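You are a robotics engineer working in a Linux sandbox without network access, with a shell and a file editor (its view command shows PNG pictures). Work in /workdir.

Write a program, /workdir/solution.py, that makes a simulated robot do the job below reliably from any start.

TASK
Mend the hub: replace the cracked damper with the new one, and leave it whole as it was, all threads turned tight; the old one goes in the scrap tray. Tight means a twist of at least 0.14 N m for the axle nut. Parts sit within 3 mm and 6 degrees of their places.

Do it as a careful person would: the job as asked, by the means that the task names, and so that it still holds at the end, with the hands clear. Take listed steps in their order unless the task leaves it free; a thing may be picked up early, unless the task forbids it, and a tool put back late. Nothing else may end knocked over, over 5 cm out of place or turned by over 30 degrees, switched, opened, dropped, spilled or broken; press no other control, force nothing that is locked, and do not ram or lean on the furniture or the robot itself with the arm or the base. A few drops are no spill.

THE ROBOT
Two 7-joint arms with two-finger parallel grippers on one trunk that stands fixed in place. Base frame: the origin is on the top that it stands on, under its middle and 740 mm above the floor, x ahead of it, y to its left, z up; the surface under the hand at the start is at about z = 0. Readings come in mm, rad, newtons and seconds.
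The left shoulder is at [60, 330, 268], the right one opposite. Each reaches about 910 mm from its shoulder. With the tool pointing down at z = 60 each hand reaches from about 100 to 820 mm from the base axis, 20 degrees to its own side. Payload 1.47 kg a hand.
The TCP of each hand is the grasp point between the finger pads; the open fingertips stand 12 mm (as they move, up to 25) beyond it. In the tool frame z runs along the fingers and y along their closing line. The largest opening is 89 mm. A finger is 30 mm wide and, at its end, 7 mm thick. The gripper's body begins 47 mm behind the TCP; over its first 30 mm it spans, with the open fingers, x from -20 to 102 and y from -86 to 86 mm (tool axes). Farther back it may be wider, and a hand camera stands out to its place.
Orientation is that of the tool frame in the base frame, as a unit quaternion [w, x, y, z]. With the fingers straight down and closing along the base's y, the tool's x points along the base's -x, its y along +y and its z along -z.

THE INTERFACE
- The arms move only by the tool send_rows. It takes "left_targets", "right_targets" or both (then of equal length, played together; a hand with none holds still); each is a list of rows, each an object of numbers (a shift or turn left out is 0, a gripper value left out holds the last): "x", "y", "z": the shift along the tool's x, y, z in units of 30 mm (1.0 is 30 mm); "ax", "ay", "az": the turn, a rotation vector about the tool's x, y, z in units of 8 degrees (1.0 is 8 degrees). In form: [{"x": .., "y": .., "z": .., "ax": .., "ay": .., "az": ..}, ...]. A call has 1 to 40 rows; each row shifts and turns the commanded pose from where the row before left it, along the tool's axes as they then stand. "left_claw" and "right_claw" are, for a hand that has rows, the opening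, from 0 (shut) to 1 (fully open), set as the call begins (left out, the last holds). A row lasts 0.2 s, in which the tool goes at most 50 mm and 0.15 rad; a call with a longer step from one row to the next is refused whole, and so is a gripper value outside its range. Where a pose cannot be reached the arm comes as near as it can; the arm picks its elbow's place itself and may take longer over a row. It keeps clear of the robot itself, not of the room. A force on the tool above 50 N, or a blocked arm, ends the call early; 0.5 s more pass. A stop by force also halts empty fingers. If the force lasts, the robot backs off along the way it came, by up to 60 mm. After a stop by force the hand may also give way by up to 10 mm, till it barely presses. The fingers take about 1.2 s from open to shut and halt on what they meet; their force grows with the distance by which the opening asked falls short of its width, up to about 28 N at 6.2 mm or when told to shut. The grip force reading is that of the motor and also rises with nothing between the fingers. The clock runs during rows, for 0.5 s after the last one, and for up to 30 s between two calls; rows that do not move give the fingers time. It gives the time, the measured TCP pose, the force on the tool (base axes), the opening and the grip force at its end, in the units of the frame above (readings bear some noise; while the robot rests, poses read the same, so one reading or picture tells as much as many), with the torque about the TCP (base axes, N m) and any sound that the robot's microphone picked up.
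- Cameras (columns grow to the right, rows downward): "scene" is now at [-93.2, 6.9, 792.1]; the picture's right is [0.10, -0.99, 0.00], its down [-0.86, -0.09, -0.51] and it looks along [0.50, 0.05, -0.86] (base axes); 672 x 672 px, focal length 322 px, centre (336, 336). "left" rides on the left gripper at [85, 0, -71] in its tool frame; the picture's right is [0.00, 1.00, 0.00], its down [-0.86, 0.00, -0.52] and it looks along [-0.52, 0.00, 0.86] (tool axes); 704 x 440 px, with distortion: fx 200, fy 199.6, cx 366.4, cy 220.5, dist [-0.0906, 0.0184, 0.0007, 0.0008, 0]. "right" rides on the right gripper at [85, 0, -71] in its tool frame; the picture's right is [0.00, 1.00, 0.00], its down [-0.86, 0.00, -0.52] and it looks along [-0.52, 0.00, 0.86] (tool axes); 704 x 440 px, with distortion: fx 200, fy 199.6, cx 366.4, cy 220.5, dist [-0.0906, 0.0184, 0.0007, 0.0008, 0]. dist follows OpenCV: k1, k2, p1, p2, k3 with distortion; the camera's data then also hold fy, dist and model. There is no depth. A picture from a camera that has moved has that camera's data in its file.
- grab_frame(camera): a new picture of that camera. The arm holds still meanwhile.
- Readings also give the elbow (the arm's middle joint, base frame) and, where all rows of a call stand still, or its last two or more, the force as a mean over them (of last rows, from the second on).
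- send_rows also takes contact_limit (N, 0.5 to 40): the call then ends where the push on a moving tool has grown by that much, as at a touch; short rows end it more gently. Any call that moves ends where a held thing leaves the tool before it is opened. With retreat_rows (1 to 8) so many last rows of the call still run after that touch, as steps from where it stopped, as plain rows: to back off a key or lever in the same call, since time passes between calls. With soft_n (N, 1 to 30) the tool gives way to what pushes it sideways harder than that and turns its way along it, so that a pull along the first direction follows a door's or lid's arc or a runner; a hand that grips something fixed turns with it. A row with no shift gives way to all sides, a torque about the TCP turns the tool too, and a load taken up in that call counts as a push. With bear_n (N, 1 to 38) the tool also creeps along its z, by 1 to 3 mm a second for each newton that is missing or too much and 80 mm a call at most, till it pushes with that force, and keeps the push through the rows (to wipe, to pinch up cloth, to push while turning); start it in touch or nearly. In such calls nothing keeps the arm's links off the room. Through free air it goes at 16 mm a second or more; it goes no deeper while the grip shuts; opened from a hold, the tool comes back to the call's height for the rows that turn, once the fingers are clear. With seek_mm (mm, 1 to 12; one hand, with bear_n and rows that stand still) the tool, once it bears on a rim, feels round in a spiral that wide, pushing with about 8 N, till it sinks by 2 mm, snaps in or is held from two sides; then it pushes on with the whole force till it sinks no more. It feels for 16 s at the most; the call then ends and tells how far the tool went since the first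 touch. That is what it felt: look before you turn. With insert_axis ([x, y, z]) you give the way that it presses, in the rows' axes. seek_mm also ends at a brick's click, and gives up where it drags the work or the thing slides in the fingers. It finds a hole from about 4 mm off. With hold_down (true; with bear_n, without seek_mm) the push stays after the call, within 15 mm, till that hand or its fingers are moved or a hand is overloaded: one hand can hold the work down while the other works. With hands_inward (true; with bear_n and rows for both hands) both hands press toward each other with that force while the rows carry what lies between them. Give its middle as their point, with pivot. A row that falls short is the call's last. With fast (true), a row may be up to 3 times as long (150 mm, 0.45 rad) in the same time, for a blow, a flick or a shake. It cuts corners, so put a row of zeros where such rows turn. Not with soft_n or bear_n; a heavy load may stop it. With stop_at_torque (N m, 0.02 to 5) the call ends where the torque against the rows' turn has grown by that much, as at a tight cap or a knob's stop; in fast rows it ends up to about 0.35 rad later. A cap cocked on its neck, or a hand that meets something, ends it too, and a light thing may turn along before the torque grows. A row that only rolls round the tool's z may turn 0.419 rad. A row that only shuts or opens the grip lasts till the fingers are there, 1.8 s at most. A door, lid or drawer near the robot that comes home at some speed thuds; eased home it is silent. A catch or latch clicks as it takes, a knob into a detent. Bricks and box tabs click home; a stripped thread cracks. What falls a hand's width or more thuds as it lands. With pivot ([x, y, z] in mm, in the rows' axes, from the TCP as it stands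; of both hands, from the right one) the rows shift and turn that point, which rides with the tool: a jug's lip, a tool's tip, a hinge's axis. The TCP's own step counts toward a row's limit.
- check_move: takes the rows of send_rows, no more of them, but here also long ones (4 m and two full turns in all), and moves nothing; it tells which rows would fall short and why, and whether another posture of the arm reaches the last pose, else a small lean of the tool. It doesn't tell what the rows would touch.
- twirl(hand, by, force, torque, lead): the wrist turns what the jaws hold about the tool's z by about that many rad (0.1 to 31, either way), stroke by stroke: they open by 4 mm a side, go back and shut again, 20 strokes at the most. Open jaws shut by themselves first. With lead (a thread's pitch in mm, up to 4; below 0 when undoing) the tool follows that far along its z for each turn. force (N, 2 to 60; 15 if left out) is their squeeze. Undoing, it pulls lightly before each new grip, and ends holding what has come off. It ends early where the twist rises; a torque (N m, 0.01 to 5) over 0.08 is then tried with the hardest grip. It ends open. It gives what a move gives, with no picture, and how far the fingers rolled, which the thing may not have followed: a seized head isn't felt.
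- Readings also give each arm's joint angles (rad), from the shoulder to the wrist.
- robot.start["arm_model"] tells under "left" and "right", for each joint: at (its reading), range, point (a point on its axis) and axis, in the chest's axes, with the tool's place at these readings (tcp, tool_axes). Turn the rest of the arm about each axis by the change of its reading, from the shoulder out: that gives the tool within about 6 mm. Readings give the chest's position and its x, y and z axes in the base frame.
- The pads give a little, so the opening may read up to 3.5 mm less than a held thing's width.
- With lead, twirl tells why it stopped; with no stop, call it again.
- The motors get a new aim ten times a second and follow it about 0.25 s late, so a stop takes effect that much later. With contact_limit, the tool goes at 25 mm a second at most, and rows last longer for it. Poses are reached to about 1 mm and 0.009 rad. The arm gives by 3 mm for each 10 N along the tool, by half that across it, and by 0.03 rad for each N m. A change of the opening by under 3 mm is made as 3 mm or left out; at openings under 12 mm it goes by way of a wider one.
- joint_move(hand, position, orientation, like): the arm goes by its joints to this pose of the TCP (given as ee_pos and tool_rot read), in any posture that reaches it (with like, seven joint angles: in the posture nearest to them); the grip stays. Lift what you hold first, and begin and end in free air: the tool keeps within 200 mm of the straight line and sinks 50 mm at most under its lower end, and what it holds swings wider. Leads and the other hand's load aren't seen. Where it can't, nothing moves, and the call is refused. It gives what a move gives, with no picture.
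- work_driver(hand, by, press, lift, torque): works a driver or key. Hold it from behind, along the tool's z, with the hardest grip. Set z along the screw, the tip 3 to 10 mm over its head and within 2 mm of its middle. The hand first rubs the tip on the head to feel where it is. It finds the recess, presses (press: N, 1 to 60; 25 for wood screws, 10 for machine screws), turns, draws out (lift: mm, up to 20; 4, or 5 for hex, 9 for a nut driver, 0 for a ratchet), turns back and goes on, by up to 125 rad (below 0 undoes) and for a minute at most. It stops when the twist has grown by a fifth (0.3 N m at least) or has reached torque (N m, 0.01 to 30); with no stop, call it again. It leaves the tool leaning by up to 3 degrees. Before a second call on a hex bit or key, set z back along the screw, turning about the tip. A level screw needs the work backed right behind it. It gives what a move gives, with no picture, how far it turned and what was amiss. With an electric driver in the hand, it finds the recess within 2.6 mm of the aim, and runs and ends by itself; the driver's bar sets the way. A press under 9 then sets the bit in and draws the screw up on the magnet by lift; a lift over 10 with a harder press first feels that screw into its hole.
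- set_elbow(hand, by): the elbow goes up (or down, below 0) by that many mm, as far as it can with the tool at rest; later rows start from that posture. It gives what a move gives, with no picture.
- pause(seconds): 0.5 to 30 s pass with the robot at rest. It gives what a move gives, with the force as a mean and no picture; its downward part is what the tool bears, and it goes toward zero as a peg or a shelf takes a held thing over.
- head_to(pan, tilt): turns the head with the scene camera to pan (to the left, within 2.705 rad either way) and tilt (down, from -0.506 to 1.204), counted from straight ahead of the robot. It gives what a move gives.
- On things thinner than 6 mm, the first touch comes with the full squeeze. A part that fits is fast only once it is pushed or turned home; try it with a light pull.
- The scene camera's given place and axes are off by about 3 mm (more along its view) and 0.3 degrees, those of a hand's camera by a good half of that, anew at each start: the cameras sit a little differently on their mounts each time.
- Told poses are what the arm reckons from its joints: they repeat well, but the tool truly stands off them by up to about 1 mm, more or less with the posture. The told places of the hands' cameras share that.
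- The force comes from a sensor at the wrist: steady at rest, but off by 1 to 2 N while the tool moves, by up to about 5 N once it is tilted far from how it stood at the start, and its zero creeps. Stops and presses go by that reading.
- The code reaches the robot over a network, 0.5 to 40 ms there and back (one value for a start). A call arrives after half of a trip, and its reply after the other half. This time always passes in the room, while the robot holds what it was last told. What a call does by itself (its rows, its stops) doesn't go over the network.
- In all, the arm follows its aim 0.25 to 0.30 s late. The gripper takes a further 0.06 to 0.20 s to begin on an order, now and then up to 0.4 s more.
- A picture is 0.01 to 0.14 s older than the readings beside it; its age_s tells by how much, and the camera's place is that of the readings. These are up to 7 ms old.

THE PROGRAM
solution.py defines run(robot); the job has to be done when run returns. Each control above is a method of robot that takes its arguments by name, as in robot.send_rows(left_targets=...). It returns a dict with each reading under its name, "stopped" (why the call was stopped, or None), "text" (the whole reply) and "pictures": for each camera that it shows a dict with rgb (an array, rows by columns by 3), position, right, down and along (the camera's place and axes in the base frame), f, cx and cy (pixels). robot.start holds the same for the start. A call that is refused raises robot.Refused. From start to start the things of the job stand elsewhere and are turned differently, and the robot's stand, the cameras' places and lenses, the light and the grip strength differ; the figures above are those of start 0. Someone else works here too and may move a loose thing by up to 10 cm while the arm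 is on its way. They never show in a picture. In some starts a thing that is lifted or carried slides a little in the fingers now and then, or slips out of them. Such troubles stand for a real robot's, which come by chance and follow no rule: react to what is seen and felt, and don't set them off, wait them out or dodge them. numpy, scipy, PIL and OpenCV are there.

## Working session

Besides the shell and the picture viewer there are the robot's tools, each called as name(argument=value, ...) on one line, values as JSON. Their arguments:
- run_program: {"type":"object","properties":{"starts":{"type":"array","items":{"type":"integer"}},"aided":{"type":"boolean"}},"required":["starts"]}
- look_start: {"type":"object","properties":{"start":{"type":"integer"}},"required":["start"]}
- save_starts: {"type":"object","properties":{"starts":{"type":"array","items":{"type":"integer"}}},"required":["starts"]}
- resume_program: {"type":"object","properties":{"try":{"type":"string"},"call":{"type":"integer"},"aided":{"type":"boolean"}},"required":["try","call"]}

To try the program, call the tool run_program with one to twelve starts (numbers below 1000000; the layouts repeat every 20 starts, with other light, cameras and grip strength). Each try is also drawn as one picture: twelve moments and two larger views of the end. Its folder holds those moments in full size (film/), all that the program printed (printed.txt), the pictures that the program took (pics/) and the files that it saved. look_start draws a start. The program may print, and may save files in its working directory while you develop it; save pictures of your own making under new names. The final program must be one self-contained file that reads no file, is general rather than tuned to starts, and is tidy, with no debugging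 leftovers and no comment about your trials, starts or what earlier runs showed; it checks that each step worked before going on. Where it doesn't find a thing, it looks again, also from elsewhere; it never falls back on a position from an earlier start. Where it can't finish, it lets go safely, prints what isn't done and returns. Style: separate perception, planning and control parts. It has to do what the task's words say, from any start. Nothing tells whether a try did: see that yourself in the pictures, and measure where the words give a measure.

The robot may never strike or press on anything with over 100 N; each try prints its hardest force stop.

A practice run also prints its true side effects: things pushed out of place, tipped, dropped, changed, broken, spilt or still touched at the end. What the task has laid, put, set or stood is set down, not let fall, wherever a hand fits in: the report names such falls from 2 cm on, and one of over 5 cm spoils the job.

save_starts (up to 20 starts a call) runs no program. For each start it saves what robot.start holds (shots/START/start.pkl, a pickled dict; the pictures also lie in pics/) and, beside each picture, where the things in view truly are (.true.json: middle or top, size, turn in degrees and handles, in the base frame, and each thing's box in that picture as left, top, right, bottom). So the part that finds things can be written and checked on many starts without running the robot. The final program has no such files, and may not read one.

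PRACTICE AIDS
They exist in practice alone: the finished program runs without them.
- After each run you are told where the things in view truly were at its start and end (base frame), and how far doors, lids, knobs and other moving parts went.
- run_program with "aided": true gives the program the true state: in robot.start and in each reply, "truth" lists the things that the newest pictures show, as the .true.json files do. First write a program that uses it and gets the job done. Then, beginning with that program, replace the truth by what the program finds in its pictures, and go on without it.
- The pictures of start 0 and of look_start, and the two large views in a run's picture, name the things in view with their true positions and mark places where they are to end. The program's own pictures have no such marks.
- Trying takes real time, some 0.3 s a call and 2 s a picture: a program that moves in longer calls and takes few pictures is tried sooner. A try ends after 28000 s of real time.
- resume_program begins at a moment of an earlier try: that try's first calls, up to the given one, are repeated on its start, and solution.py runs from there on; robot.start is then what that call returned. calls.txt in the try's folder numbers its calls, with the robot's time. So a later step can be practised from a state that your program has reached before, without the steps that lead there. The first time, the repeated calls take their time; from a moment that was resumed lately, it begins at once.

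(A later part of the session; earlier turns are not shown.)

```bash
cd /workdir; sed -n 110,305p runs/040_start47/log.txt | cut -c1-260
```

```text
[293]    . send_ r 8 {'contact_limit': 6} (234.4,-154.5,175.7 h30.3 t0.3) F [0.1, -0.1, 0.5] Tz 0.0 w 37.2 J 0.2 -0.9 0.5 2.8 0.4 1.2 -0.1 ez 490  
[294]    . send_ r 1 {'right_claw': 0.0} (234.4,-154.5,175.8 h30.3 t0.3) F [0.1, -0.3, 0.7] Tz 0.01 w 20.4 J 0.2 -0.9 0.5 2.8 0.4 1.2 -0.1 ez 489  
[296]    . send_ r 7  (234.4,-154.8,225.2 h30.1 t0.2) F [-0.2, -0.1, -0.2] Tz 0.0 w 20.4 J 0.2 -0.9 0.5 2.7 0.4 1.3 -0.1 ez 484  
[298]    . send_ r 7  (367.3,-141.3,227.6 h30.1 t0.2) F [0.2, -0.1, 0.5] Tz 0.0 w 20.4 J 0.0 -0.4 0.5 2.4 0.2 1.1 -0.2 ez 555  
[298] FORCED DROP collar (367.5,-142.0,198.8 h-0.0 t0.1)
[299]    . send_ r 2 {'right_claw': 0.42696629213483145} (392.7,-138.4,227.8 h30.3 t0.3) F [-0.1, -0.7, 0.7] Tz 0.0 w 37.6 J -0.0 -0.3 0.5 2.3 0.2 1.1 -0.1 ez 561  ['heard: thud']
[299] PRINT Mishap: the collar slipped out of the fingers.
[302]    . send_ r 8  (310.3,-458.1,330.0 h-0.2 t0.3) F [0.0, -0.3, 0.5] Tz 0.0 w 37.6 J -0.4 -0.7 -0.1 2.3 -0.0 1.5 -0.4 ez 529  
[306]    . send_ l 14 {'left_claw': 1.0} (191.4,-79.9,223.6 h-60.3 t0.3) F [0.0, -0.2, -0.2] Tz 0.01 w 88.8 J 0.9 -0.1 0.3 2.2 0.0 1.1 0.2 ez 565  
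[306] look 22 left (191.4,-79.9,223.3 h-60.3 t0.3)
[306] hub True (234.9,-154.8,0.0 h0.1 t0.0) m 0.76 [([234.0, -155.0], -90.0)]
[306] ===== take off the collar
[306] saved state at call 77 step 3
[306] saved state at call 77 step 3
[310]    . send_ l 14  (310.6,461.6,329.8 h0.0 t0.4) F [-0.1, 0.1, -0.3] Tz 0.03 w 88.8 J 0.4 -0.8 -0.5 2.3 -0.4 1.6 -0.0 ez 497  
[313]    . send_ r 10 {'right_claw': 1.0} (418.6,-124.5,224.8 h30.1 t0.4) F [0.1, -0.3, 0.1] Tz 0.0 w 88.8 J -0.0 -0.2 0.5 2.2 0.1 1.1 -0.1 ez 564  
[313] look 23 right (418.6,-125.2,224.7 h30.1 t0.4)
[313] suspects collar 9 ['(268.2,24.4,22.8 h70.8 t87.0)'] TRUE 380,-151,8/22 h-151 t90 4s
[320]    . send_ r 10  (310.8,-458.0,329.9 h0.3 t0.2) F [0.2, -0.1, 0.5] Tz 0.0 w 88.8 J -0.4 -0.7 -0.1 2.3 -0.0 1.5 -0.4 ez 530  
[325]    . send_ l 14 {'left_claw': 1.0} (269.5,33.7,78.4 h-60.0 t0.3) F [-0.2, -0.1, -0.3] Tz 0.01 w 88.8 J 1.0 -0.1 -0.1 2.6 -0.0 0.6 -0.1 ez 564  
[325] look 24 left (269.5,33.7,78.1 h-60.0 t0.3)
[328]    . send_ l 16 {'left_claw': 1.0} (270.6,33.2,77.6 h60.0 t0.3) F [-0.2, 0.1, -0.4] Tz 0.01 w 88.8 J 0.9 -0.1 0.1 2.6 0.0 0.6 2.0 ez 564  
[328] look 25 left (270.6,33.2,77.3 h60.0 t0.3)
[335]    . send_ l 30 {'left_claw': 1.0} (269.8,33.1,77.7 h179.5 t0.3) F [-0.3, 0.2, -0.6] Tz 0.01 w 88.8 J 1.2 -0.1 -0.2 2.6 -0.0 0.6 -2.2 ez 564  
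[335] look 26 left (269.8,33.1,77.4 h179.5 t0.3)
[335] locate collar lead [271.  33.  23.] None  TRUE 380,-151,8/22 h-151 t90 2s
[342]    . send_ l 16 {'left_claw': 1.0} (289.8,65.2,77.9 h-59.7 t0.1) F [-0.1, 0.0, -0.3] Tz 0.01 w 88.8 J 0.9 -0.1 -0.1 2.7 -0.0 0.6 -0.2 ez 565  
[342] look 27 left (289.8,65.2,77.6 h-59.7 t0.1)
[345]    . send_ l 16 {'left_claw': 1.0} (289.8,65.4,77.9 h60.3 t0.2) F [-0.2, -0.2, -0.4] Tz 0.01 w 88.8 J 0.8 -0.1 0.1 2.7 0.0 0.6 1.9 ez 565  
[345] look 28 left (289.8,65.4,77.6 h60.3 t0.2)
[353]    . send_ l 33 {'left_claw': 1.0} (289.8,65.3,78.3 h-179.9 t0.1) F [-0.1, -0.2, -0.5] Tz 0.02 w 88.8 J 1.1 -0.1 -0.2 2.7 -0.0 0.6 -2.3 ez 565  
[353] look 29 left (289.8,65.3,78.0 h-179.9 t0.1)
[353] locate collar lead [291.  65.  22.] None  TRUE 380,-151,8/22 h-151 t90 2s
[361]    . send_ l 26  (308.7,460.4,330.6 h0.1 t0.3) F [-0.2, 0.0, -0.4] Tz 0.01 w 88.8 J -0.1 -0.7 -0.3 2.3 -0.2 1.5 -0.3 ez 523  
[365]    . send_ r 12 {'right_claw': 1.0} (385.4,-146.9,83.7 h29.9 t0.3) F [0.0, 0.0, 0.8] Tz 0.0 w 88.8 J -0.0 -0.1 0.5 2.6 0.1 0.6 -0.1 ez 564  
[365] look 30 right (385.4,-147.6,83.6 h29.9 t0.3)
[369]    . send_ r 20 {'right_claw': 1.0} (385.4,-147.1,83.8 h149.9 t0.2) F [0.0, -0.1, 0.8] Tz 0.0 w 88.8 J 0.2 -0.1 0.3 2.6 0.0 0.6 -2.1 ez 564  
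[369] look 31 right (385.4,-147.8,83.7 h149.9 t0.2)
[377]    . send_ r 34 {'right_claw': 1.0} (385.5,-147.4,123.3 h-89.9 t0.1) F [0.3, -0.3, 0.6] Tz 0.0 w 88.8 J -0.3 -0.2 0.8 2.5 0.2 0.8 1.9 ez 561  
[377] look 32 right (385.5,-148.1,123.2 h-89.9 t0.1)
[377] locate collar lead [ 385. -148.   24.] (385.1,-159.4,21.8 h121.7 t90.0) mid [ 380.3 -151.7   21.8] up [-1.  0.  0.] tilt 90 m 0.60 TRUE 380,-151,8/22 h-151 t90 2s
[377] plan (385.1,-159.4,21.8 h121.7 t90.0) None
[377] plan (385.1,-159.4,21.8 h121.7 t90.0) None
[377] plan (369.5,-283.9,22.9 h90.1 t90.0) ('right', '(369.5,-266.3,41.3 h90.1 t45.0)', 22.0, 3.05)
[377] plan (369.5,-283.9,22.9 h-89.9 t90.0) ('right', '(369.6,-301.4,41.3 h-89.9 t45.0)', 22.0, 2.85)
[377] plan (374.2,-93.9,22.9 h90.1 t90.0) ('left', '(374.2,-76.3,41.3 h-89.9 t45.0)', 22.0, 2.88)
[377] plan (374.2,-93.9,22.9 h-89.9 t90.0) ('right', '(374.2,-111.4,41.3 h90.1 t45.0)', 22.0, 4.0)
[377] plan (354.1,-3.9,22.9 h90.1 t90.0) ('left', '(354.0,13.6,41.3 h90.1 t45.0)', 22.0, 2.86)
[377] plan (354.1,-3.9,22.9 h-89.9 t90.0) ('right', '(354.1,-21.4,41.3 h90.1 t45.0)', 22.0, 3.17)
[377] plan (385.1,-159.4,21.8 h121.7 t90.0) ('right', '(380.3,-151.7,40.9 h121.7 t0.0)', 22.0, 1.57)
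[396]    . send_ r 32 {'right_claw': 0.4044943820224719} (381.0,-151.1,86.7 h121.7 t0.1) F [0.1, 0.4, 1.1] Tz 0.0 w 36.3 J 0.2 -0.1 0.3 2.6 0.0 0.6 -1.6 ez 564  
[396] look 33 right (381.0,-151.8,86.6 h121.7 t0.1)
[396] find collar near (385.1,-159.4,21.8 h121.7 t90.0) 30 -> (384.8,-159.7,21.8 h118.8 t90.0) m 0.68 tint [-0.03 -0.02] TRUE 380,-151,8/22 h-151 t90
[397]    . send_ r 1  (380.5,-151.0,77.7 h118.6 t0.4) F [0.0, 0.3, 0.9] Tz 0.0 w 36.3 J 0.2 -0.1 0.3 2.6 0.0 0.6 -1.6 ez 564  
[397] look 34 right (380.5,-151.7,77.6 h118.6 t0.4)
[397] find collar near (384.8,-159.7,21.8 h118.8 t90.0) 30 -> (375.9,-144.1,21.7 h118.7 t90.0) m 0.73 tint [-0.02 -0.02] TRUE 380,-151,8/22 h-151 t90
[402]    . send_ r 23 {'contact_limit': 6} (381.7,-150.4,63.2 h-163.6 t0.8) F [-0.3, 0.5, 2.1] Tz -0.03 w 36.3 J 2.0 -0.5 -1.6 2.5 -0.8 0.8 -2.3 ez 518 STOP stopped in row 12 (right hand): the force on the tool changed by as much as was asked; the 
[404]    . send_ r 13  (380.5,-150.6,76.8 h-100.4 t0.2) F [0.0, -0.1, 0.7] Tz 0.0 w 36.3 J 2.2 -1.9 -1.3 2.5 -1.6 2.0 -3.1 ez 195 STOP out of reach ['right : row 9 (row 9: joint 7 at its end (1 is at the shoulder); short by 2.0 mm and 0.14 rad)']
[404] PRINT Mishap: the right hand did not get to its goal: out of reach.
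[406]    . set_e r 0 {'by': 200} (380.4,-150.7,76.6 h-100.6 t0.1) F [0.2, -0.1, 0.8] Tz 0.0 w 36.3 J 2.2 -1.8 -1.3 2.5 -1.5 1.9 -3.1 ez 211 STOP out of reach ['right : row 1']
[408]    . send_ r 7  (380.3,-151.4,379.9 h-100.6 t0.2) F [0.3, 0.0, 0.8] Tz 0.0 w 36.3 J 2.4 -1.3 -0.8 1.8 -0.9 2.2 -3.0 ez 392  
[410]    . send_ r 3  (439.7,-50.6,398.6 h-100.6 t0.1) F [0.3, 0.0, 0.6] Tz 0.0 w 36.3 J 3.0 -1.3 -0.8 1.4 -1.4 2.4 -3.1 ez 382  
[415]    . joint r 0 {'position': [360.1, -330.0, 398.0], 'orientation': [0, 1, 0, 0], 'like': [0, -0.6, 0, 2.1, 0, 1.6, 0]} (360.4,-330.3,398.3 h0.1 t0.2) F [0.0, -0.1, 0.6] Tz 0.0 w 36.3 J 0.0 -0.6 -0.0 2.1 -0.0 1.6 0.0 ez 544  
[417]    . send_ r 4  (309.6,-458.9,329.6 h0.1 t0.2) F [-0.1, 0.0, 0.5] Tz 0.0 w 36.3 J -0.1 -0.7 -0.3 2.3 -0.2 1.5 -0.3 ez 523  
[421]    . send_ l 14 {'left_claw': 1.0} (190.5,-80.5,226.2 h-60.1 t0.4) F [-0.1, 0.0, -0.4] Tz 0.02 w 88.8 J 0.4 -0.2 0.8 2.2 0.2 1.1 0.1 ez 563  
[421] look 35 left (190.5,-80.5,225.9 h-60.1 t0.4)
[421] hub True (234.9,-155.2,0.0 h0.1 t0.0) m 0.67 [([234.0, -155.0], -90.0)]
[421] ===== take off the collar
[421] saved state at call 113 step 3
[421] saved state at call 113 step 3
[424]    . send_ l 14  (309.2,461.6,331.2 h-0.1 t0.3) F [0.0, -0.1, -0.4] Tz 0.03 w 88.8 J -0.1 -0.7 -0.3 2.3 -0.2 1.5 -0.3 ez 523  
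[427]    . send_ r 8 {'right_claw': 1.0} (402.3,-126.9,224.9 h29.8 t0.3) F [0.1, 0.0, 0.9] Tz -0.01 w 88.8 J 0.3 -0.2 0.2 2.3 0.1 1.1 -0.0 ez 565  
[427] look 36 right (402.3,-127.6,224.8 h29.8 t0.3)
[427] suspects collar 8 ['(285.6,58.1,22.5 h49.4 t89.1)'] TRUE 380,-151,8/22 h-151 t90 4s
[433]    . send_ r 8  (309.3,-460.3,330.1 h-0.1 t0.5) F [0.0, -0.1, 0.8] Tz 0.0 w 88.8 J -0.1 -0.7 -0.3 2.3 -0.2 1.5 -0.3 ez 524  
[436]    . send_ l 12 {'left_claw': 1.0} (290.5,66.0,79.7 h-60.0 t0.2) F [-0.1, 0.2, -0.4] Tz 0.01 w 88.8 J 0.5 -0.1 0.3 2.7 0.1 0.6 -0.2 ez 565  
[436] look 37 left (290.5,66.0,79.4 h-60.0 t0.2)
[441]    . send_ l 16 {'left_claw': 1.0} (290.5,65.1,79.2 h59.9 t0.2) F [-0.3, 0.0, -0.5] Tz 0.02 w 88.8 J 0.3 -0.1 0.5 2.7 0.1 0.6 1.8 ez 564  
[441] look 38 left (290.5,65.1,78.9 h59.9 t0.2)
[447]    . send_ l 30 {'left_claw': 1.0} (290.4,64.7,79.2 h179.9 t0.2) F [-0.4, 0.0, -0.6] Tz 0.02 w 88.8 J 0.7 -0.1 0.2 2.7 0.0 0.6 -2.3 ez 565  
[447] look 39 left (290.4,64.7,78.9 h179.9 t0.2)
[447] locate collar lead [291.  65.  23.] None  TRUE 380,-151,8/22 h-151 t90 2s
[454]    . send_ l 16 {'left_claw': 1.0} (262.7,35.0,80.6 h-59.9 t0.2) F [-0.3, -0.1, -0.6] Tz 0.01 w 88.8 J 0.6 -0.1 0.4 2.6 0.1 0.6 -0.1 ez 564  
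[454] look 40 left (262.7,35.0,80.3 h-59.9 t0.2)
[457]    . send_ l 16 {'left_claw': 1.0} (263.0,35.1,80.8 h60.1 t0.3) F [-0.3, 0.0, -0.6] Tz 0.01 w 88.8 J 0.4 -0.1 0.6 2.6 0.1 0.6 1.9 ez 564  
[457] look 41 left (263.0,35.1,80.5 h60.1 t0.3)
[465]    . send_ l 33 {'left_claw': 1.0} (263.0,34.7,80.4 h179.8 t0.3) F [-0.2, -0.1, -0.8] Tz 0.01 w 88.8 J 0.7 -0.1 0.3 2.6 0.0 0.6 -2.2 ez 565  
[465] look 42 left (263.0,34.7,80.1 h179.8 t0.3)
[465] locate collar lead [264.  35.  23.] None  TRUE 380,-151,8/22 h-151 t90 2s
[473]    . send_ l 26  (308.7,460.1,331.6 h-0.1 t0.3) F [-0.5, -0.1, -0.6] Tz 0.02 w 88.8 J -0.4 -0.7 -0.0 2.3 -0.0 1.5 -0.5 ez 529  
[476]    . send_ r 12 {'right_claw': 1.0} (388.9,-148.1,85.8 h29.9 t0.1) F [-0.1, 0.3, 0.8] Tz 0.01 w 88.8 J 0.3 -0.1 0.2 2.6 0.0 0.6 -0.0 ez 564  
[476] look 43 right (388.9,-148.8,85.7 h29.9 t0.1)
[481]    . send_ r 20 {'right_claw': 1.0} (388.7,-148.6,86.3 h149.9 t0.4) F [0.0, 0.3, 0.7] Tz 0.0 w 88.8 J 0.5 -0.1 0.1 2.6 -0.0 0.6 -2.1 ez 564  
[481] look 44 right (388.7,-149.3,86.2 h149.9 t0.4)
[488]    . send_ r 34 {'right_claw': 1.0} (388.4,-148.6,86.6 h-90.0 t0.3) F [-0.2, 0.4, 0.5] Tz 0.0 w 88.8 J 0.1 -0.1 0.4 2.6 0.1 0.6 2.0 ez 564  
[488] look 45 right (388.4,-149.3,86.5 h-90.0 t0.3)
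[488] locate collar lead [ 388. -149.   27.] (384.8,-159.7,21.7 h-60.1 t90.0) mid [ 380.3 -151.9   21.7] up [-1.  0. -0.] tilt 90 m 0.58 TRUE 380,-151,8/22 h-151 t90 2s
[488] plan (384.8,-159.7,21.7 h-60.1 t90.0) None
[488] plan (384.8,-159.7,21.7 h-60.1 t90.0) None
[488] plan (369.5,-283.9,22.9 h90.1 t90.0) ('right', '(369.5,-266.3,41.3 h90.1 t45.0)', 22.0, 3.05)
[488] plan (369.5,-283.9,22.9 h-89.9 t90.0) ('right', '(369.6,-301.4,41.3 h-89.9 t45.0)', 22.0, 2.85)
[488] plan (374.2,-93.9,22.9 h90.1 t90.0) ('left', '(374.2,-76.3,41.3 h-89.9 t45.0)', 22.0, 2.88)
[488] plan (374.2,-93.9,22.9 h-89.9 t90.0) ('right', '(374.2,-111.4,41.3 h90.1 t45.0)', 22.0, np.float64(4.0))
[488] plan (354.1,-3.9,22.9 h90.1 t90.0) ('left', '(354.0,13.6,41.3 h90.1 t45.0)', 22.0, 2.86)
[488] plan (354.1,-3.9,22.9 h-89.9 t90.0) ('right', '(354.1,-21.4,41.3 h90.1 t45.0)', 22.0, 3.17)
[488] plan (384.8,-159.7,21.7 h-60.1 t90.0) ('right', '(382.0,-154.9,41.8 h119.9 t30.0)', 22.0, np.float64(2.69))
[509]    . send_ r 37 {'right_claw': 0.4044943820224719} (394.4,-173.9,81.1 h119.7 t30.2) F [-0.2, 1.1, 1.0] Tz 0.02 w 35.7 J 1.4 0.2 -1.2 2.4 0.8 1.0 -2.5 ez 552  
[509] look 46 right (394.4,-174.6,81.0 h119.7 t30.2)
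[509] find collar near (384.8,-159.7,21.7 h-60.1 t90.0) 30 -> (387.2,-158.1,21.7 h-60.4 t90.0) m 0.68 tint [-0.04 -0.05] TRUE 380,-151,8/22 h-151 t90
[510]    . send_ r 1  (394.1,-169.1,73.2 h119.7 t30.1) F [0.0, 1.0, 1.1] Tz 0.05 w 35.7 J 1.3 0.2 -1.1 2.4 0.9 1.0 -2.5 ez 549  
[510] look 47 right (394.1,-169.8,73.1 h119.7 t30.1)
[510] find collar near (387.2,-158.1,21.7 h-60.4 t90.0) 30 -> (388.0,-157.6,21.7 h-59.8 t90.0) m 0.63 tint [-0.04 -0.06] TRUE 380,-151,8/22 h-151 t90
[513]    . send_ r 8 {'contact_limit': 6} (385.7,-152.1,41.6 h120.1 t30.1) F [-0.4, 1.0, 1.1] Tz 0.02 w 35.7 J 1.3 0.3 -1.0 2.4 1.0 1.0 -2.6 ez 536  
[514]    . send_ r 1 {'right_claw': 0.0} (385.7,-152.1,41.4 h120.1 t30.1) F [-0.2, 1.2, 1.1] Tz 0.05 w 20.4 J 1.3 0.3 -1.0 2.4 1.0 1.0 -2.6 ez 536  
[515]    . send_ r 3  (385.6,-152.1,58.5 h120.1 t30.1) F [0.0, 1.1, 0.6] Tz 0.05 w 20.4 J 1.3 0.3 -1.1 2.4 0.9 1.0 -2.5 ez 545  
[517]    . send_ r 10  (353.7,2.3,75.0 h90.0 t30.0) F [-0.2, 1.2, 0.1] Tz 0.0 w 20.4 J 1.7 0.1 -0.9 2.5 1.3 0.5 -1.9 ez 553  
[518]    . send_ r 1  (354.7,1.9,65.1 h90.1 t30.1) F [0.1, 1.0, 0.2] Tz 0.01 w 20.4 J 1.7 0.2 -0.9 2.5 1.4 0.5 -2.0 ez 549  
[521]    . send_ r 11 {'contact_limit': 4.0} (354.5,1.8,41.4 h90.2 t30.0) F [-0.2, 0.3, 1.5] Tz 0.01 w 20.4 J 1.6 0.3 -0.9 2.5 1.5 0.6 -2.1 ez 538 STOP stopped in row 11 (right hand): the force on the tool changed by as much as was asked; the 
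[522]    . send_ r 1 {'right_claw': 0.4044943820224719} (354.5,1.8,41.4 h90.2 t30.0) F [0.0, 1.0, 0.6] Tz 0.01 w 35.7 J 1.6 0.3 -0.9 2.5 1.5 0.6 -2.1 ez 538  
[523]    . send_ r 3  (353.6,-20.4,80.2 h90.0 t30.2) F [-0.4, 0.7, 0.7] Tz -0.02 w 35.7 J 1.7 0.0 -0.9 2.6 1.2 0.4 -1.9 ez 559  
[523] saved state at call 148 step 3
[526]    . send_ r 13 {'right_claw': 1.0} (369.3,22.2,225.1 h59.7 t0.4) F [0.3, 0.5, 0.7] Tz 0.01 w 88.8 J 1.1 0.0 -0.3 2.1 -0.0 1.1 -0.2 ez 561  
[526] look 48 right (369.3,21.5,225.0 h59.7 t0.4)
[526] suspects collar 9 ['(410.2,207.9,22.9 h-175.3 t87.6)'] TRUE 354,5,8/22 h180 t90 4s
[534]    . send_ r 12  (308.5,-459.3,329.4 h0.0 t0.2) F [-0.1, 0.8, 0.6] Tz 0.0 w 88.8 J 0.5 -0.9 -0.6 2.3 -0.5 1.6 0.1 ez 483  
[536]    . send_ l 10 {'left_claw': 1.0} (398.8,206.9,81.2 h-30.4 t0.4) F [-0.3, 0.3, -0.3] Tz 0.03 w 88.8 J -0.1 -0.1 0.5 2.6 0.1 0.6 -0.2 ez 564  
[536] look 49 left (398.8,206.9,80.9 h-30.4 t0.4)
[540]    . send_ l 16 {'left_claw': 1.0} (398.8,206.5,80.4 h89.9 t0.2) F [-0.4, 0.3, -0.5] Tz 0.02 w 88.8 J -0.2 -0.1 0.6 2.6 0.1 0.6 1.8 ez 564  
[540] look 50 left (398.8,206.5,80.1 h89.9 t0.2)
[547]    . send_ l 30 {'left_claw': 1.0} (398.6,206.9,80.9 h-150.3 t0.4) F [-0.4, 0.1, -0.6] Tz 0.02 w 88.8 J 0.1 -0.1 0.2 2.6 0.0 0.6 -2.3 ez 565  
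[547] look 51 left (398.6,206.9,80.6 h-150.3 t0.4)
[547] locate collar lead [401. 207.  23.] None  TRUE 354,5,8/22 h180 t90 2s
[553]    . send_ l 16 {'left_claw': 1.0} (458.0,173.2,79.3 h-29.8 t0.4) F [-0.5, 0.2, -0.5] Tz 0.02 w 88.8 J 0.1 0.1 0.2 2.4 -0.1 0.6 -0.1 ez 553  
[553] look 52 left (458.0,173.2,79.0 h-29.8 t0.4)
[557]    . send_ l 16 {'left_claw': 1.0} (457.2,172.6,79.0 h90.0 t0.0) F [-0.2, 0.2, -0.5] Tz 0.02 w 88.8 J 0.3 0.1 0.1 2.4 -0.0 0.6 2.0 ez 554  
[557] look 53 left (457.2,172.6,78.7 h90.0 t0.0)
[563]    . send_ l 30 {'left_claw': 1.0} (456.9,172.8,78.5 h-150.0 t0.2) F [-0.5, 0.1, -0.6] Tz 0.03 w 88.8 J -0.1 0.1 0.5 2.4 -0.1 0.6 -2.2 ez 553  
[563] look 54 left (456.9,172.8,78.2 h-150.0 t0.2)
[563] locate collar lead [459. 173.  22.] None  TRUE 354,5,8/22 h180 t90 3s
[569]    . send_ l 12 {'left_claw': 1.0} (294.1,63.9,83.3 h-59.8 t0.1) F [-0.4, 0.2, -0.8] Tz 0.03 w 88.8 J 0.1 -0.2 0.7 2.6 0.2 0.6 -0.3 ez 564  
[569] look 55 left (294.1,63.9,83.0 h-59.8 t0.1)
[573]    . send_ l 16 {'left_claw': 1.0} (294.6,63.6,83.5 h60.1 t0.3) F [-0.4, 0.3, -0.6] Tz 0.02 w 88.8 J -0.2 -0.2 1.1 2.6 0.4 0.6 1.6 ez 559  
[573] look 56 left (294.6,63.6,83.2 h60.1 t0.3)
[580]    . send_ l 33 {'left_claw': 1.0} (294.3,63.2,83.5 h180.0 t0.2) F [-0.5, 0.4, -0.4] Tz 0.02 w 88.8 J 0.4 -0.1 0.5 2.6 0.1 0.6 -2.4 ez 565  
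[580] look 57 left (294.3,63.2,83.2 h180.0 t0.2)
[580] locate collar lead [296.  64.  25.] None  TRUE 354,5,8/22 h180 t90 2s
[589]    . send_ l 26  (308.4,460.0,331.2 h0.2 t0.2) F [-0.2, 0.0, -0.5] Tz 0.02 w 88.8 J -0.8 -0.7 0.2 2.3 0.1 1.5 -0.6 ez 526  
[590]    . set_e r 0 {'by': 200} (308.7,-458.9,329.5 h0.1 t0.2) F [-0.1, 0.4, 0.5] Tz 0.0 w 88.8 J -0.4 -0.7 -0.1 2.3 -0.0 1.5 -0.4 ez 528 STOP out of reach ['right : row 1']
[594]    . send_ r 12 {'right_claw': 1.0} (432.4,-30.4,223.4 h29.8 t0.1) F [-0.3, 0.4, 0.5] Tz 0.0 w 88.8 J -0.0 0.0 0.7 2.0 -0.0 1.1 0.2 ez 559  
[594] look 58 right (432.4,-31.1,223.3 h29.8 t0.1)
[594] suspects collar 6 ['(365.3,2.9,16.8 h170.2 t36.2)'] TRUE 354,5,8/22 h180 t90 4s
[600]    . send_ r 4 {'right_claw': 1.0} (360.9,2.9,82.1 h59.7 t0.5) F [-0.2, 0.1, 0.7] Tz 0.01 w 88.8 J 0.1 0.2 0.7 2.3 -0.2 0.7 -0.0 ez 545  
[600] look 59 right (360.9,2.2,82.0 h59.7 t0.5)
[605]    . send_ r 16 {'right_claw': 1.0} (360.7,3.1,82.2 h-60.1 t0.4) F [0.0, 0.5, 0.5] Tz 0.01 w 88.8 J 0.4 0.2 0.5 2.3 -0.1 0.7 2.0 ez 548  
[605] look 60 right (360.7,2.4,82.1 h-60.1 t0.4)
[612]    . send_ r 33 {'right_claw': 1.0} (360.8,4.2,82.3 h179.7 t0.4) F [-0.4, 0.4, 0.5] Tz 0.0 w 88.8 J -0.3 0.4 1.1 2.3 -0.5 0.7 -1.9 ez 533  
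[612] look 61 right (360.8,3.5,82.2 h179.7 t0.4)
[612] locate collar lead [360.   3.  24.] (354.9,-3.9,22.2 h91.1 t90.0) mid [354.7   5.1  22.2] up [-1.  0.  0.] tilt 90 m 0.62 TRUE 354,5,8/22 h180 t90 2s
[612] plan (354.9,-3.9,22.2 h91.1 t90.0) None
[612] plan (354.9,-3.9,22.2 h91.1 t90.0) ('left', '(354.5,13.6,40.6 h91.1 t45.0)', 22.0, 2.98)
[622]    . send_ r 27  (309.0,-459.9,331.3 h-0.5 t0.3) F [-0.5, 0.4, 0.4] Tz 0.0 w 88.8 J -2.6 0.9 2.5 2.3 -0.5 1.7 0.1 ez 478  
[627]    . send_ l 21 {'left_claw': 0.4044943820224719} (353.1,46.1,72.3 h91.4 t45.2) F [-0.8, 1.2, 0.1] Tz 0.19 w 35.9 J -1.1 -0.7 1.6 2.7 1.8 1.3 0.8 ez 490  
[627] look 62 left (353.1,46.1,72.0 h91.4 t45.2)
[627] find collar near (354.9,-3.9,22.2 h91.1 t90.0) 30 -> (354.4,10.8,22.0 h-90.8 t90.0) m 0.78 tint [-0.02 -0.05] TRUE 354,5,8/22 h180 t90
[631]    . send_ l 23  (353.2,-9.4,71.3 h-147.8 t45.2) F [-0.7, 0.8, -1.1] Tz -0.15 w 35.9 J -1.4 -0.9 2.5 1.6 2.8 -0.9 2.0 ez 409 STOP stopped in row 18 (left hand): the arm was blocked (hand on something outside); the comman ['the left wrist leant on somethi
[631] PRINT Mishap: the left hand did not get to its goal: stopped in row 18 (left hand): the arm was blocked (hand on something outside); the commanded pose is now the measured one.
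[634]    . send_ l 7  (356.0,4.7,161.6 h-149.9 t49.2) F [0.6, 10.2, -7.7] Tz -1.11 w 35.9 J -1.3 -0.8 2.4 1.7 2.7 -1.0 2.0 ez 452 STOP stopped in row 4 (left hand): the force on the tool passed its limit at 50 N (the readings ['the left wrist leant on somethin
[634] PRINT Mishap: the left hand did not get to its goal: stopped in row 4 (left hand): the force on the tool passed its limit at 50 N (the readings are from after the stop); the commanded pose is now the measured one.
[635]    . send_ l 5  (358.1,7.9,381.5 h-148.1 t47.1) F [-0.6, 0.2, -0.6] Tz -0.1 w 35.9 J -1.4 -0.5 2.3 1.3 2.7 -1.5 1.6 ez 503  
[636]    . send_ l 3  (441.9,54.0,397.2 h-148.1 t47.3) F [-0.7, 0.4, -0.5] Tz -0.12 w 35.9 J -1.6 -0.5 2.3 1.2 2.7 -1.4 1.4 ez 505  
[640]    . joint l 0 {'position': [360.1, 330.0, 398.0], 'orientation': [0, 1, 0, 0], 'like': [0, -0.6, 0, 2.1, 0, 1.6, 0]} (360.4,330.5,397.5 h-0.2 t0.2) F [-0.8, 0.4, -0.4] Tz 0.03 w 35.9 J -0.0 -0.6 0.0 2.1 0.0 1.6 -0.0 ez 544  
[644]    . send_ l 12 {'left_claw': 1.0} (192.7,-82.4,224.0 h-59.8 t0.5) F [-0.6, 0.6, -0.2] Tz 0.02 w 88.8 J 0.4 -0.2 0.8 2.2 0.1 1.1 0.1 ez 563  
[644] look 63 left (192.7,-82.4,223.7 h-59.8 t0.5)
[644] hub True (234.3,-132.0,0.0 h0.1 t0.0) m 0.51 [([234.0, -133.0], -88.0)]
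[644] ===== take off the collar
[644] saved state at call 189 step 3
[644] plan (354.4,10.8,22.0 h-90.8 t90.0) None
[644] plan (354.4,10.8,22.0 h-90.8 t90.0) ('right', '(354.1,-9.2,41.1 h-90.8 t30.0)', 22.0, 3.64)
[650]    . send_ l 14  (310.0,459.0,330.0 h0.2 t0.3) F [-0.6, 0.4, -0.6] Tz 0.02 w 88.8 J -0.1 -0.7 -0.3 2.3 -0.2 1.5 -0.3 ez 522  
[651]    . set_e r 0 {'by': 200} (309.2,-459.2,331.2 h-0.2 t0.1) F [-0.2, 0.3, 0.6] Tz 0.01 w 88.8 J -3.0 0.8 2.8 2.3 -0.3 1.5 -0.2 ez 514 STOP out of reach ['right : row 1']
[652]    . send_ r 2  (308.6,-458.7,380.1 h-0.2 t0.2) F [-0.1, 0.3, 0.7] Tz 0.01 w 88.8 J -2.9 0.8 2.7 2.2 -0.3 1.7 -0.1 ez 513  
[654]    . send_ r 10  (439.0,-49.2,399.2 h-0.1 t0.3) F [-0.1, 0.4, 0.2] Tz 0.01 w 88.8 J -1.9 -0.0 2.6 1.5 0.0 1.6 0.6 ez 561  
[658]    . joint r 0 {'position': [360.1, -330.0, 398.0], 'orientation': [0, 1, 0, 0], 'like': [0, -0.6, 0, 2.1, 0, 1.6, 0]} (359.9,-330.1,398.0 h0.2 t0.1) F [-0.2, 0.2, 0.8] Tz 0.01 w 88.8 J 0.0 -0.6 0.0 2.1 0.0 1.6 -0.0 ez 544  
[662]    . send_ r 17 {'right_claw': 0.4044943820224719} (354.9,-31.2,80.2 h-91.0 t29.9) F [0.3, 1.1, 1.3] Tz 0.02 w 35.7 J 0.0 0.0 0.7 2.6 1.2 0.4 1.3 ez 561  
[662] look 64 right (354.9,-31.9,80.1 h-91.0 t29.9)
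[662] find collar near (354.4,10.8,22.0 h-90.8 t90.0) 30 -> (355.2,-2.9,21.9 h89.8 t90.0) m 0.75 tint [-0.08 -0.05] TRUE 354,5,8/22 h180 t90
[664]    . send_ r 23  (364.5,-24.4,50.4 h-123.8 t26.3) F [-3.8, 0.1, -2.4] Tz -0.05 w 35.7 J 0.2 0.2 0.8 2.5 1.6 -0.1 1.4 ez 545 STOP stopped in row 6 (right hand): the force on the tool passed its limit at 183 N (the readin 
[664] PRINT Mishap: the right hand did not get to its goal: stopped in row 6 (right hand): the force on the tool passed its limit at 183 N (the readings are from after the stop); the commanded pose is now the measured one.
[667]    . send_ r 8  (357.4,-32.7,403.7 h-125.6 t29.3) F [0.0, 0.8, 0.1] Tz -0.04 w 35.7 J -0.0 -0.7 0.5 2.2 0.6 1.1 2.5 ez 521  
[667] PRINT Mishap: the right hand did not get to its goal: it fell short.
[671]    . send_ r 18  (311.9,-459.1,328.7 h0.5 t0.4) F [-0.7, 0.2, 0.6] Tz 0.0 w 35.7 J 0.2 -0.8 -0.5 2.3 -0.3 1.6 -0.1 ez 508  
[675]    . send_ l 14 {'left_claw': 1.0} (191.4,-60.3,223.6 h-60.3 t0.3) F [-0.9, 0.6, -0.2] Tz 0.02 w 88.8 J 0.4 -0.3 0.7 2.2 0.2 1.1 0.0 ez 561  
[675] look 65 left (191.4,-60.3,223.3 h-60.3 t0.3)
[675] hub True (207.6,-122.5,0.0 h0.1 t0.0) m 0.52 [([207.0, -123.0], -81.0)]
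[675] ===== take off the collar
[675] saved state at call 201 step 3
```

```bash
cd /workdir; cat src/40_planning.py
```

```text
# ======================================================================================
# Planning
# ======================================================================================

WRIST, WRIST_OFFSET = 250.0, 76.0  # the wrist lies so far behind the TCP, and so far off the tool's axis
UPPER_ARM, FOREARM, ELBOW_RADIUS = 298.0, 351.0, 55.0
LEAST_STRETCH, MOST_STRETCH, MOST_TWIST, MOST_LEAN = 110.0, 635.0, 165.0, 64.0
TURNING_HEIGHT = 250.0            # the hand changes its lean up here, where no two joints of the arm come in line
TOUCH = 1.5                       # fingertips that feel their way down may be planned this far into a surface
EASY = 6.0                        # the cost up to which a plan is taken without looking for another way
PARKING = {NUT: (160, -45), COLLAR: (160, 15), CARRIER: (55, -185)}
SPARE_ROOM = ((140, -130), (150, 60), (130, 150))


class Obstacle:
    """All the room under some points: their level outline, up to the highest of them."""

    def __init__(self, points, passable=True):
        self.sides = ConvexHull(points[:, :2]).equations
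        self.top = float(points[:, 2].max())
        self.passable = passable

    def distances(self, points):
        return (self.sides[:, :2] @ points[:, :2].T + self.sides[:, 2:]).max(axis=0)

    def gap(self, points):
        """The room left by the points. Height counts fourfold, as the hand feels its way down."""
        return float(np.maximum(self.distances(points), 4 * (points[:, 2] - self.top)).min())


def opposite_shoulder(shoulder):
    """The room that the other arm's shoulder claims while that arm rests."""
    return Obstacle(ring(105, 345, centre=(shoulder[0] + 15, math.copysign(45, shoulder[1]) - shoulder[1])))


class Bench:
    """What is known of the bench: where the hub stands, and where each thing was last seen."""

    def __init__(self, hub, shoulders):
        self.board = self.hub = hub
        self.places = {part: self.seat(part) for part in (NUT, WASHER, COLLAR, CARRIER)}
        self.places[REST] = hub @ REST_PLACE
        self.missing = {TRAY: hub @ shift(70, 280), NEW_DAMPER: hub @ shift(20, 170)}
        self.disturbed, self.fallen = set(), set()
        self.dead_ends = []       # (part, pose) where a part seemed to lie, but could not be got at
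        self.full_pockets = list(POCKETS)
        board, table = block(BOARD_X, BOARD_Y, (BOARD_TOP,)), block((-900, 900), (-900, 900), (0,))
        shirt = block((-150, 300), (BOARD_Y[1] + 50, 700), (90,))
        leaflet = [block((BOARD_X[1] + 10 + top / 3, 500), (-570, -20), (top + 90,)) for top in (0, 90, 180)]
        walls = block((450, 900), (-900, 900), (900,)), block((-900, 900), (-900, -570), (900,))
        self.surroundings = [Obstacle(apply(hub, points)) for points in (board, table, shirt, *leaflet)]
        self.surroundings += [Obstacle(apply(hub, points), passable=False) for points in walls]
        self.surroundings += [Obstacle(ring(radius, top, centre=centre), passable=False) for centre, radius, top
                              in [((10, 0), 55, 600), *((shoulder[:2], 80, 330) for shoulder in shoulders)]]

    def seat(self, part):
        return raised(self.hub, part.seat)

    def seats(self, part):
        """The places on the hub that can hold a part."""
        empty = [self.hub @ pocket for pocket in POCKETS if not any(pocket is full for full in self.full_pockets)]
        return empty if part in (OLD_DAMPER, NEW_DAMPER) else [self.seat(part)]

    def on_axle(self, pose):
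        return apart(pose, self.hub) < 5 and CARRIER.seat - 5 < pose[2, 3] < AXLE_TOP and pose[2, 2] > 0

    def in_pocket(self, pose):
        steps = [np.abs(step_between(self.hub @ pocket, pose)) for pocket in POCKETS]
        return any(step[:3].max() < 3.5 and step[3:].max() < 6 for step in steps)

    def in_tray(self, part):
        corners = apply(inverse(self.places[TRAY]) @ self.places[part], part.shape.corners)
        return (np.abs(corners[:, :2]) < TRAY.shape.corners[:, :2].max(axis=0)).all() and corners[:, 2].min() < TRAY_FLOOR + 6

    def seated(self, pose):
        return self.on_axle(pose) or self.in_pocket(pose)

    @property
    def covered(self):
        return CARRIER in self.places and np.abs(step_between(self.seat(CARRIER), self.places[CARRIER])[:3]).max() < 3

    def move_hub(self, hub):
        self.places.update({part: hub @ inverse(self.hub) @ pose for part, pose in self.places.items() if self.seated(pose)})
        self.hub = hub

    def note(self, part, pose):
        self.places[part] = shift(*(self.hub - pose)[:2, 3]) @ pose if self.on_axle(pose) else pose
        self.missing.pop(part, None)

    def last_seen(self, part):
        return self.places.get(part, self.missing.get(part))

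    def lose(self, part, near):
        self.places.pop(part, None)
        self.missing[part] = near

    def disturb(self, part):
        """Notes that a part may now lie in any way."""
        self.lose(part, self.last_seen(part))
        self.disturbed.add(part)

    def landings(self, part, near):
        """Where a part that was lost near a place may lie: level poses, each with its half width and the attitudes."""
        below = shift(*near[:2, 3], BOARD_TOP)
        top = raised(self.hub, CARRIER.seat + SPROCKET_TOP if self.covered else RIM_TOP + 6)
        return [(below, 230, part.attitudes), (below, 110, part.leanings()), (raised(self.hub, BLOCK_TOP), 90, part.attitudes),
                (top, 60, part.leanings()), (self.seat(part), 45 if part.period == 360 else 10, [LEVEL])]

    def leads(self, part, near, seen):
        """Where to look closely for a lost part: a seat under the place of the loss, then what was seen in the open."""
        exposed = [pose for pose in seen
                   if all(obstacle.gap(part.middle(raised(pose, 15))[None]) > -10 for obstacle in self.surroundings)]
        return [seat for seat in self.seats(part) if apart(seat, near) < 30] + exposed

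    def things(self, without=()):
        """The shape and pose of the hub and of all that lies on and around it."""
        things = [] if HUB in without else [(HUB, self.hub)]
        things += [(NEW_DAMPER.shape, self.hub @ pocket) for pocket in self.full_pockets]
        return things + [(part.shape, pose) for part, pose in self.places.items() if part not in without]

    def obstacles(self, without=()):
        return self.surroundings + [Obstacle(apply(pose, hull.points))
                                    for shape, pose in self.things(without) for hull in shape.hulls]

    def free_spot(self, part, wish, room=25.0):
        """The place on the board nearest to wish (board frame) with that much room round the part."""
        edge = part.radius + 10
        spots = block(*(np.arange(low + edge, high - edge, 5) for low, high in (BOARD_X, BOARD_Y)), (BOARD_TOP,))
        gaps = np.min([obstacle.distances(apply(self.board, spots))
                       for obstacle in self.obstacles([part]) if obstacle.top > BOARD_TOP + 1], axis=0)
        cost = np.linalg.norm(spots[:, :2] - wish, axis=1) + 30 * np.maximum(part.radius + room - gaps, 0)
        return self.board @ shift(*spots[cost.argmin()])

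    def clearance(self, part, pose):
        """How far a part has to rise to come free of a place."""
        if self.on_axle(pose):
            return AXLE_TOP - pose[2, 3]
        return 25.0 if apply(pose, part.shape.corners)[:, 2].min() > BOARD_TOP + 2 else 5.0


def all_round(pose, step=30):
    """The pose turned about the vertical in steps."""
    return [spun(pose, angle) for angle in range(0, 360, step)]


def gap_between(part, first, second):
    """How far a part has moved or turned from one pose to the other, in mm."""
    turned = abs(wrap(step_between(first, second)[5], part.period)) if part.period else 0.0
    return max(float(np.linalg.norm(part.middle(first) - part.middle(second))), math.radians(turned) * min(part.radius, 30) / 2)


def bearing(shoulder, pose):
    return math.degrees(math.atan2(pose[1, 3] - shoulder[1], pose[0, 3] - shoulder[0]))


def arm_stretch(shoulder, tool):
    """How far the end of the forearm lies from the shoulder, across the tool's axis and back along it."""
    x, y, z = (shoulder - tool[:3, 3]) @ tool[:3, :3]
    return max(math.hypot(x, y) - WRIST_OFFSET, 1.0), z + WRIST


def elbow_reach(ahead, above):
    """How far from the shoulder the elbow may swing out when the forearm ends so far ahead of it and above it."""
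    stretch = math.hypot(ahead, above)
    spread = np.clip((UPPER_ARM ** 2 + stretch ** 2 - FOREARM ** 2) / (2 * UPPER_ARM * stretch), -1, 1)
    return max(-UPPER_ARM * math.cos(math.atan2(above, ahead) + math.acos(spread)), 0) + ELBOW_RADIUS


def awkwardness(hand, tool, widths, obstacles):
    """How tight a tool pose is for the arm and among the obstacles; infinite if it cannot be had.

    Poses like one that has failed before count as tighter.
    """
    wrist, lean = backed(tool, WRIST), 180 - tilt(tool)
    reach = float(np.linalg.norm(wrist[:2, 3] - hand.shoulder[:2]))
    ahead, above = arm_stretch(hand.shoulder, tool)
    stretch, twist = math.hypot(ahead, above), abs(wrap(heading(tool) - bearing(hand.shoulder, wrist)))
    lifted = math.hypot(*arm_stretch(hand.shoulder, raised(tool, TURNING_HEIGHT - tool[2, 3]))) if lean > 15 else 0.0
    margins = [(MOST_STRETCH - max(stretch, lifted)) / 4, (min(stretch, reach) - LEAST_STRETCH) / 5,
               (MOST_TWIST - twist) / 2, 2 * (MOST_LEAN - lean)]
    if min(margins) <= 0:
        return math.inf
    elbow = hand.shoulder + (0, math.copysign(elbow_reach(ahead, above), hand.shoulder[1]), 150)
    points = np.vstack([elbow, *(apply(tool, hand_points(width)) for width in widths)])
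    for obstacle in [hand.neighbour, *obstacles]:
        margins.append(obstacle.gap(points))
        if margins[-1] <= 0:
            return math.inf
    setbacks = sum(apart(tool, pose) < 50 and np.trace(tool[:3, :3].T @ pose[:3, :3]) > 2.8 for pose in hand.setbacks)
    return float(np.exp(-np.array(margins) / 6).sum()) + twist / 3000 + reach / 5000 + lean / 100 + 3 * setbacks


@dataclass
class Plan:
    """Which hand takes a part with which grip, and a function that lists where the part may go."""
    hand: "Hand"
    grip: Grip
    goals: callable
    cost: float


def easiest_goal(hand, grip, tool, held, goals, obstacles):
    """The cost and pose of the easiest goal for a part that is held like this by a hand now at tool."""
    def cost(goal):
        end = raised(goal, TOUCH + grip.slack) @ inverse(held)
        return (awkwardness(hand, end, (grip.width, grip.opening), obstacles)
                + abs(wrap(heading(end) - heading(tool))) / 3000)

    return min(((cost(goal), goal) for goal in goals), key=lambda entry: entry[0])


def plan_carry(hands, grips, start, goals, obstacles):
    """The easiest plan by which to take a part from start to one of the poses that goals() lists, or None."""
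    beginnings = [(grip.drawback + awkwardness(hand, raised(start, TOUCH) @ grip.tool, (grip.width, grip.opening), obstacles),
                   hand, grip) for hand in hands for grip in grips]
    best, poses = Plan(None, None, goals, math.inf), goals()
    for first, hand, grip in sorted(beginnings, key=lambda entry: entry[0]):
        if first < best.cost:
            cost = first + easiest_goal(hand, grip, start @ grip.tool, inverse(grip.tool), poses, obstacles)[0]
            best = min(best, Plan(hand, grip, goals, cost), key=lambda plan: plan.cost)
    return best if best.hand else None


def spare_places(bench, part, attitude):
    """A function that lists poses in this attitude on free parts of the board.

    A part on its side is laid lengthwise on the board, where a hand has room to lean over either end.
    """
    return lambda: [pose for wish in SPARE_ROOM for pose in all_round(bench.free_spot(part, wish, 50) @ part.resting(attitude))
                    if abs(pose[:3, 2] @ bench.board[:3, 0]) < 0.3]


def plan_relay(hands, bench, part):
    """A plan that moves an awkwardly lying part to a free place, or None.

    It is turned as nearly upright as one grip allows. If none can turn it with ease, it goes to where one can.
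    """
    start, grips, obstacles = bench.places[part], part.grips + part.spare_grips, bench.obstacles([part])
    rank = np.argmax(part.likeness(start))

    def righting(pose):
        plans = (plan_carry(hands, grips, pose, spare_places(bench, part, attitude), obstacles) for attitude in part.attitudes[:rank])
        return next(filter(None, plans), None)

    def moving():
        places = [pose for pose in spare_places(bench, part, part.attitudes[rank])() if rank == 0 or righting(pose)]
        return plan_carry(hands, grips, start, lambda: places, obstacles) if places else None

    plan = righting(start)
    if plan and plan.cost < EASY:
        return plan
    return min(filter(None, (plan, moving())), key=lambda plan: plan.cost, default=None)


def plan_drag(hands, bench, part):
    """For a part that is hemmed in: a hand, and the poses between which its shut fingertips draw it out. Or None."""
    pose, obstacles, strokes = bench.places[part], bench.obstacles([part]), []
    heights = apply(pose, part.shape.corners)[:, 2]
    walls = [obstacle for obstacle in obstacles if obstacle.top > heights.min() + 3]
    for direction in ALL_ROUND:
        way = [upright(*part.middle(pose)[:2], heights.max(), direction) @ shift(x) for x in (0, 15, 30, 45)]
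        if all(wall.distances(np.array(way)[1:, :3, 3]).min() > 0.8 * part.radius for wall in walls):
            for lean, flip in product((20, 35, 50), (90, 270)):
                stroke = [place @ turn("y", lean) @ hand_down(-7, 0, finger_reach(0), flip) for place in (way[0], way[-1])]
                strokes += [(sum(awkwardness(hand, tool, [0], obstacles) for tool in stroke), hand, stroke) for hand in hands]
    cost, hand, stroke = min(strokes, key=lambda entry: entry[0], default=(math.inf, None, None))
    return (hand, *stroke) if cost < math.inf else None


def viewpoint(hands, target, height, back, obstacles):
    """The easiest hand and tool pose that look down on a place, from higher up if need be."""
    views = [(hand, hand_down(*target[:2, 3], height + extra, direction) @ shift(-back - extra), extra)
             for hand in hands for direction in ALL_ROUND for extra in (0, 70, 140)]
    return min(views, key=lambda view: view[2] + awkwardness(view[0], view[1], [FULL_OPENING], obstacles))[:2]


def close_viewpoints(hands, bench, part, pose):
    """A hand, and three tool poses in which its camera has a clear and close view of a part from different sides."""
    middle, obstacles = part.middle(pose), bench.obstacles()
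    lowest = apply(pose, part.shape.corners)[:, 2].max() + 40 + part.radius / 2

    def clear(tool):
        return not any(shape.hides(apply(inverse(place) @ tool, CAMERA), apply(inverse(place), [middle + (0, 0, 10)]), 0).any()
                       for shape, place in bench.things() if not bench.on_axle(pose))

    tools = [(extra / 60, hand_down(*middle[:2], lowest + extra, direction)) for direction in ALL_ROUND for extra in (0, 40, 80, 130, 190)]
    tools = [(cost + 20 * (not clear(tool)), tool) for cost, tool in tools]
    choices = []
    for hand in hands:
        rated, chosen = [(cost + awkwardness(hand, tool, [FULL_OPENING], obstacles), tool) for cost, tool in tools], []
        for _ in range(3):
            chosen.append(min(rated, key=lambda entry: entry[0]))
            rated = [(cost + 4 * max(tool[:2, 0] @ chosen[-1][1][:2, 0] + 0.3, 0) ** 2, tool) for cost, tool in rated]
        choices.append((sum(cost for cost, _ in chosen), hand, [tool for cost, tool in chosen if cost < math.inf]))
    return min(choices, key=lambda entry: entry[0])[1:]


def route(hand, goal, points, obstacles):
    """Legs of tool poses up, across and down to the goal that keep the points (tool frame) over the obstacles.

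    The hand turns the way round that keeps its last joint within its range.
    """
    start = hand.aim
    swing = wrap(bearing(hand.shoulder, backed(goal, WRIST)) - bearing(hand.shoulder, backed(start, WRIST)))
    spin = wrap(hand.twist + heading(goal) - heading(start) - swing) - hand.twist + swing
    leans = [step_between(hand_down(*pose[:3, 3], heading(pose)), pose) for pose in (start, goal)]

    def between(share, height):
        return (hand_down(*(start[:2, 3] + share * (goal[:2, 3] - start[:2, 3])), height, heading(start) + share * spin)
                @ small_move((1 - share) * leans[0] + share * leans[1]))

    swept = np.vstack([apply(between(share, 0.0), points) for share in np.linspace(0, 1, 25)])
    height = max(BOARD_TOP + 25 - swept[:, 2].min(), TURNING_HEIGHT * (np.abs(leans[0] - leans[1]).max() > 15))
    for obstacle in obstacles:
        near = obstacle.distances(swept) < 15
        if obstacle.passable and near.any():
            height = max(height, obstacle.top + 15 - swept[near, 2].min())
    first, last = max(start[2, 3], height), max(goal[2, 3], height)
    shares = np.linspace(0, 1, math.ceil(max(abs(spin) / 150, np.linalg.norm(leans) / 20)) + 2)[1:]
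    return [between(0, first)], [between(share, first + share * (last - first)) for share in shares], [goal]
```

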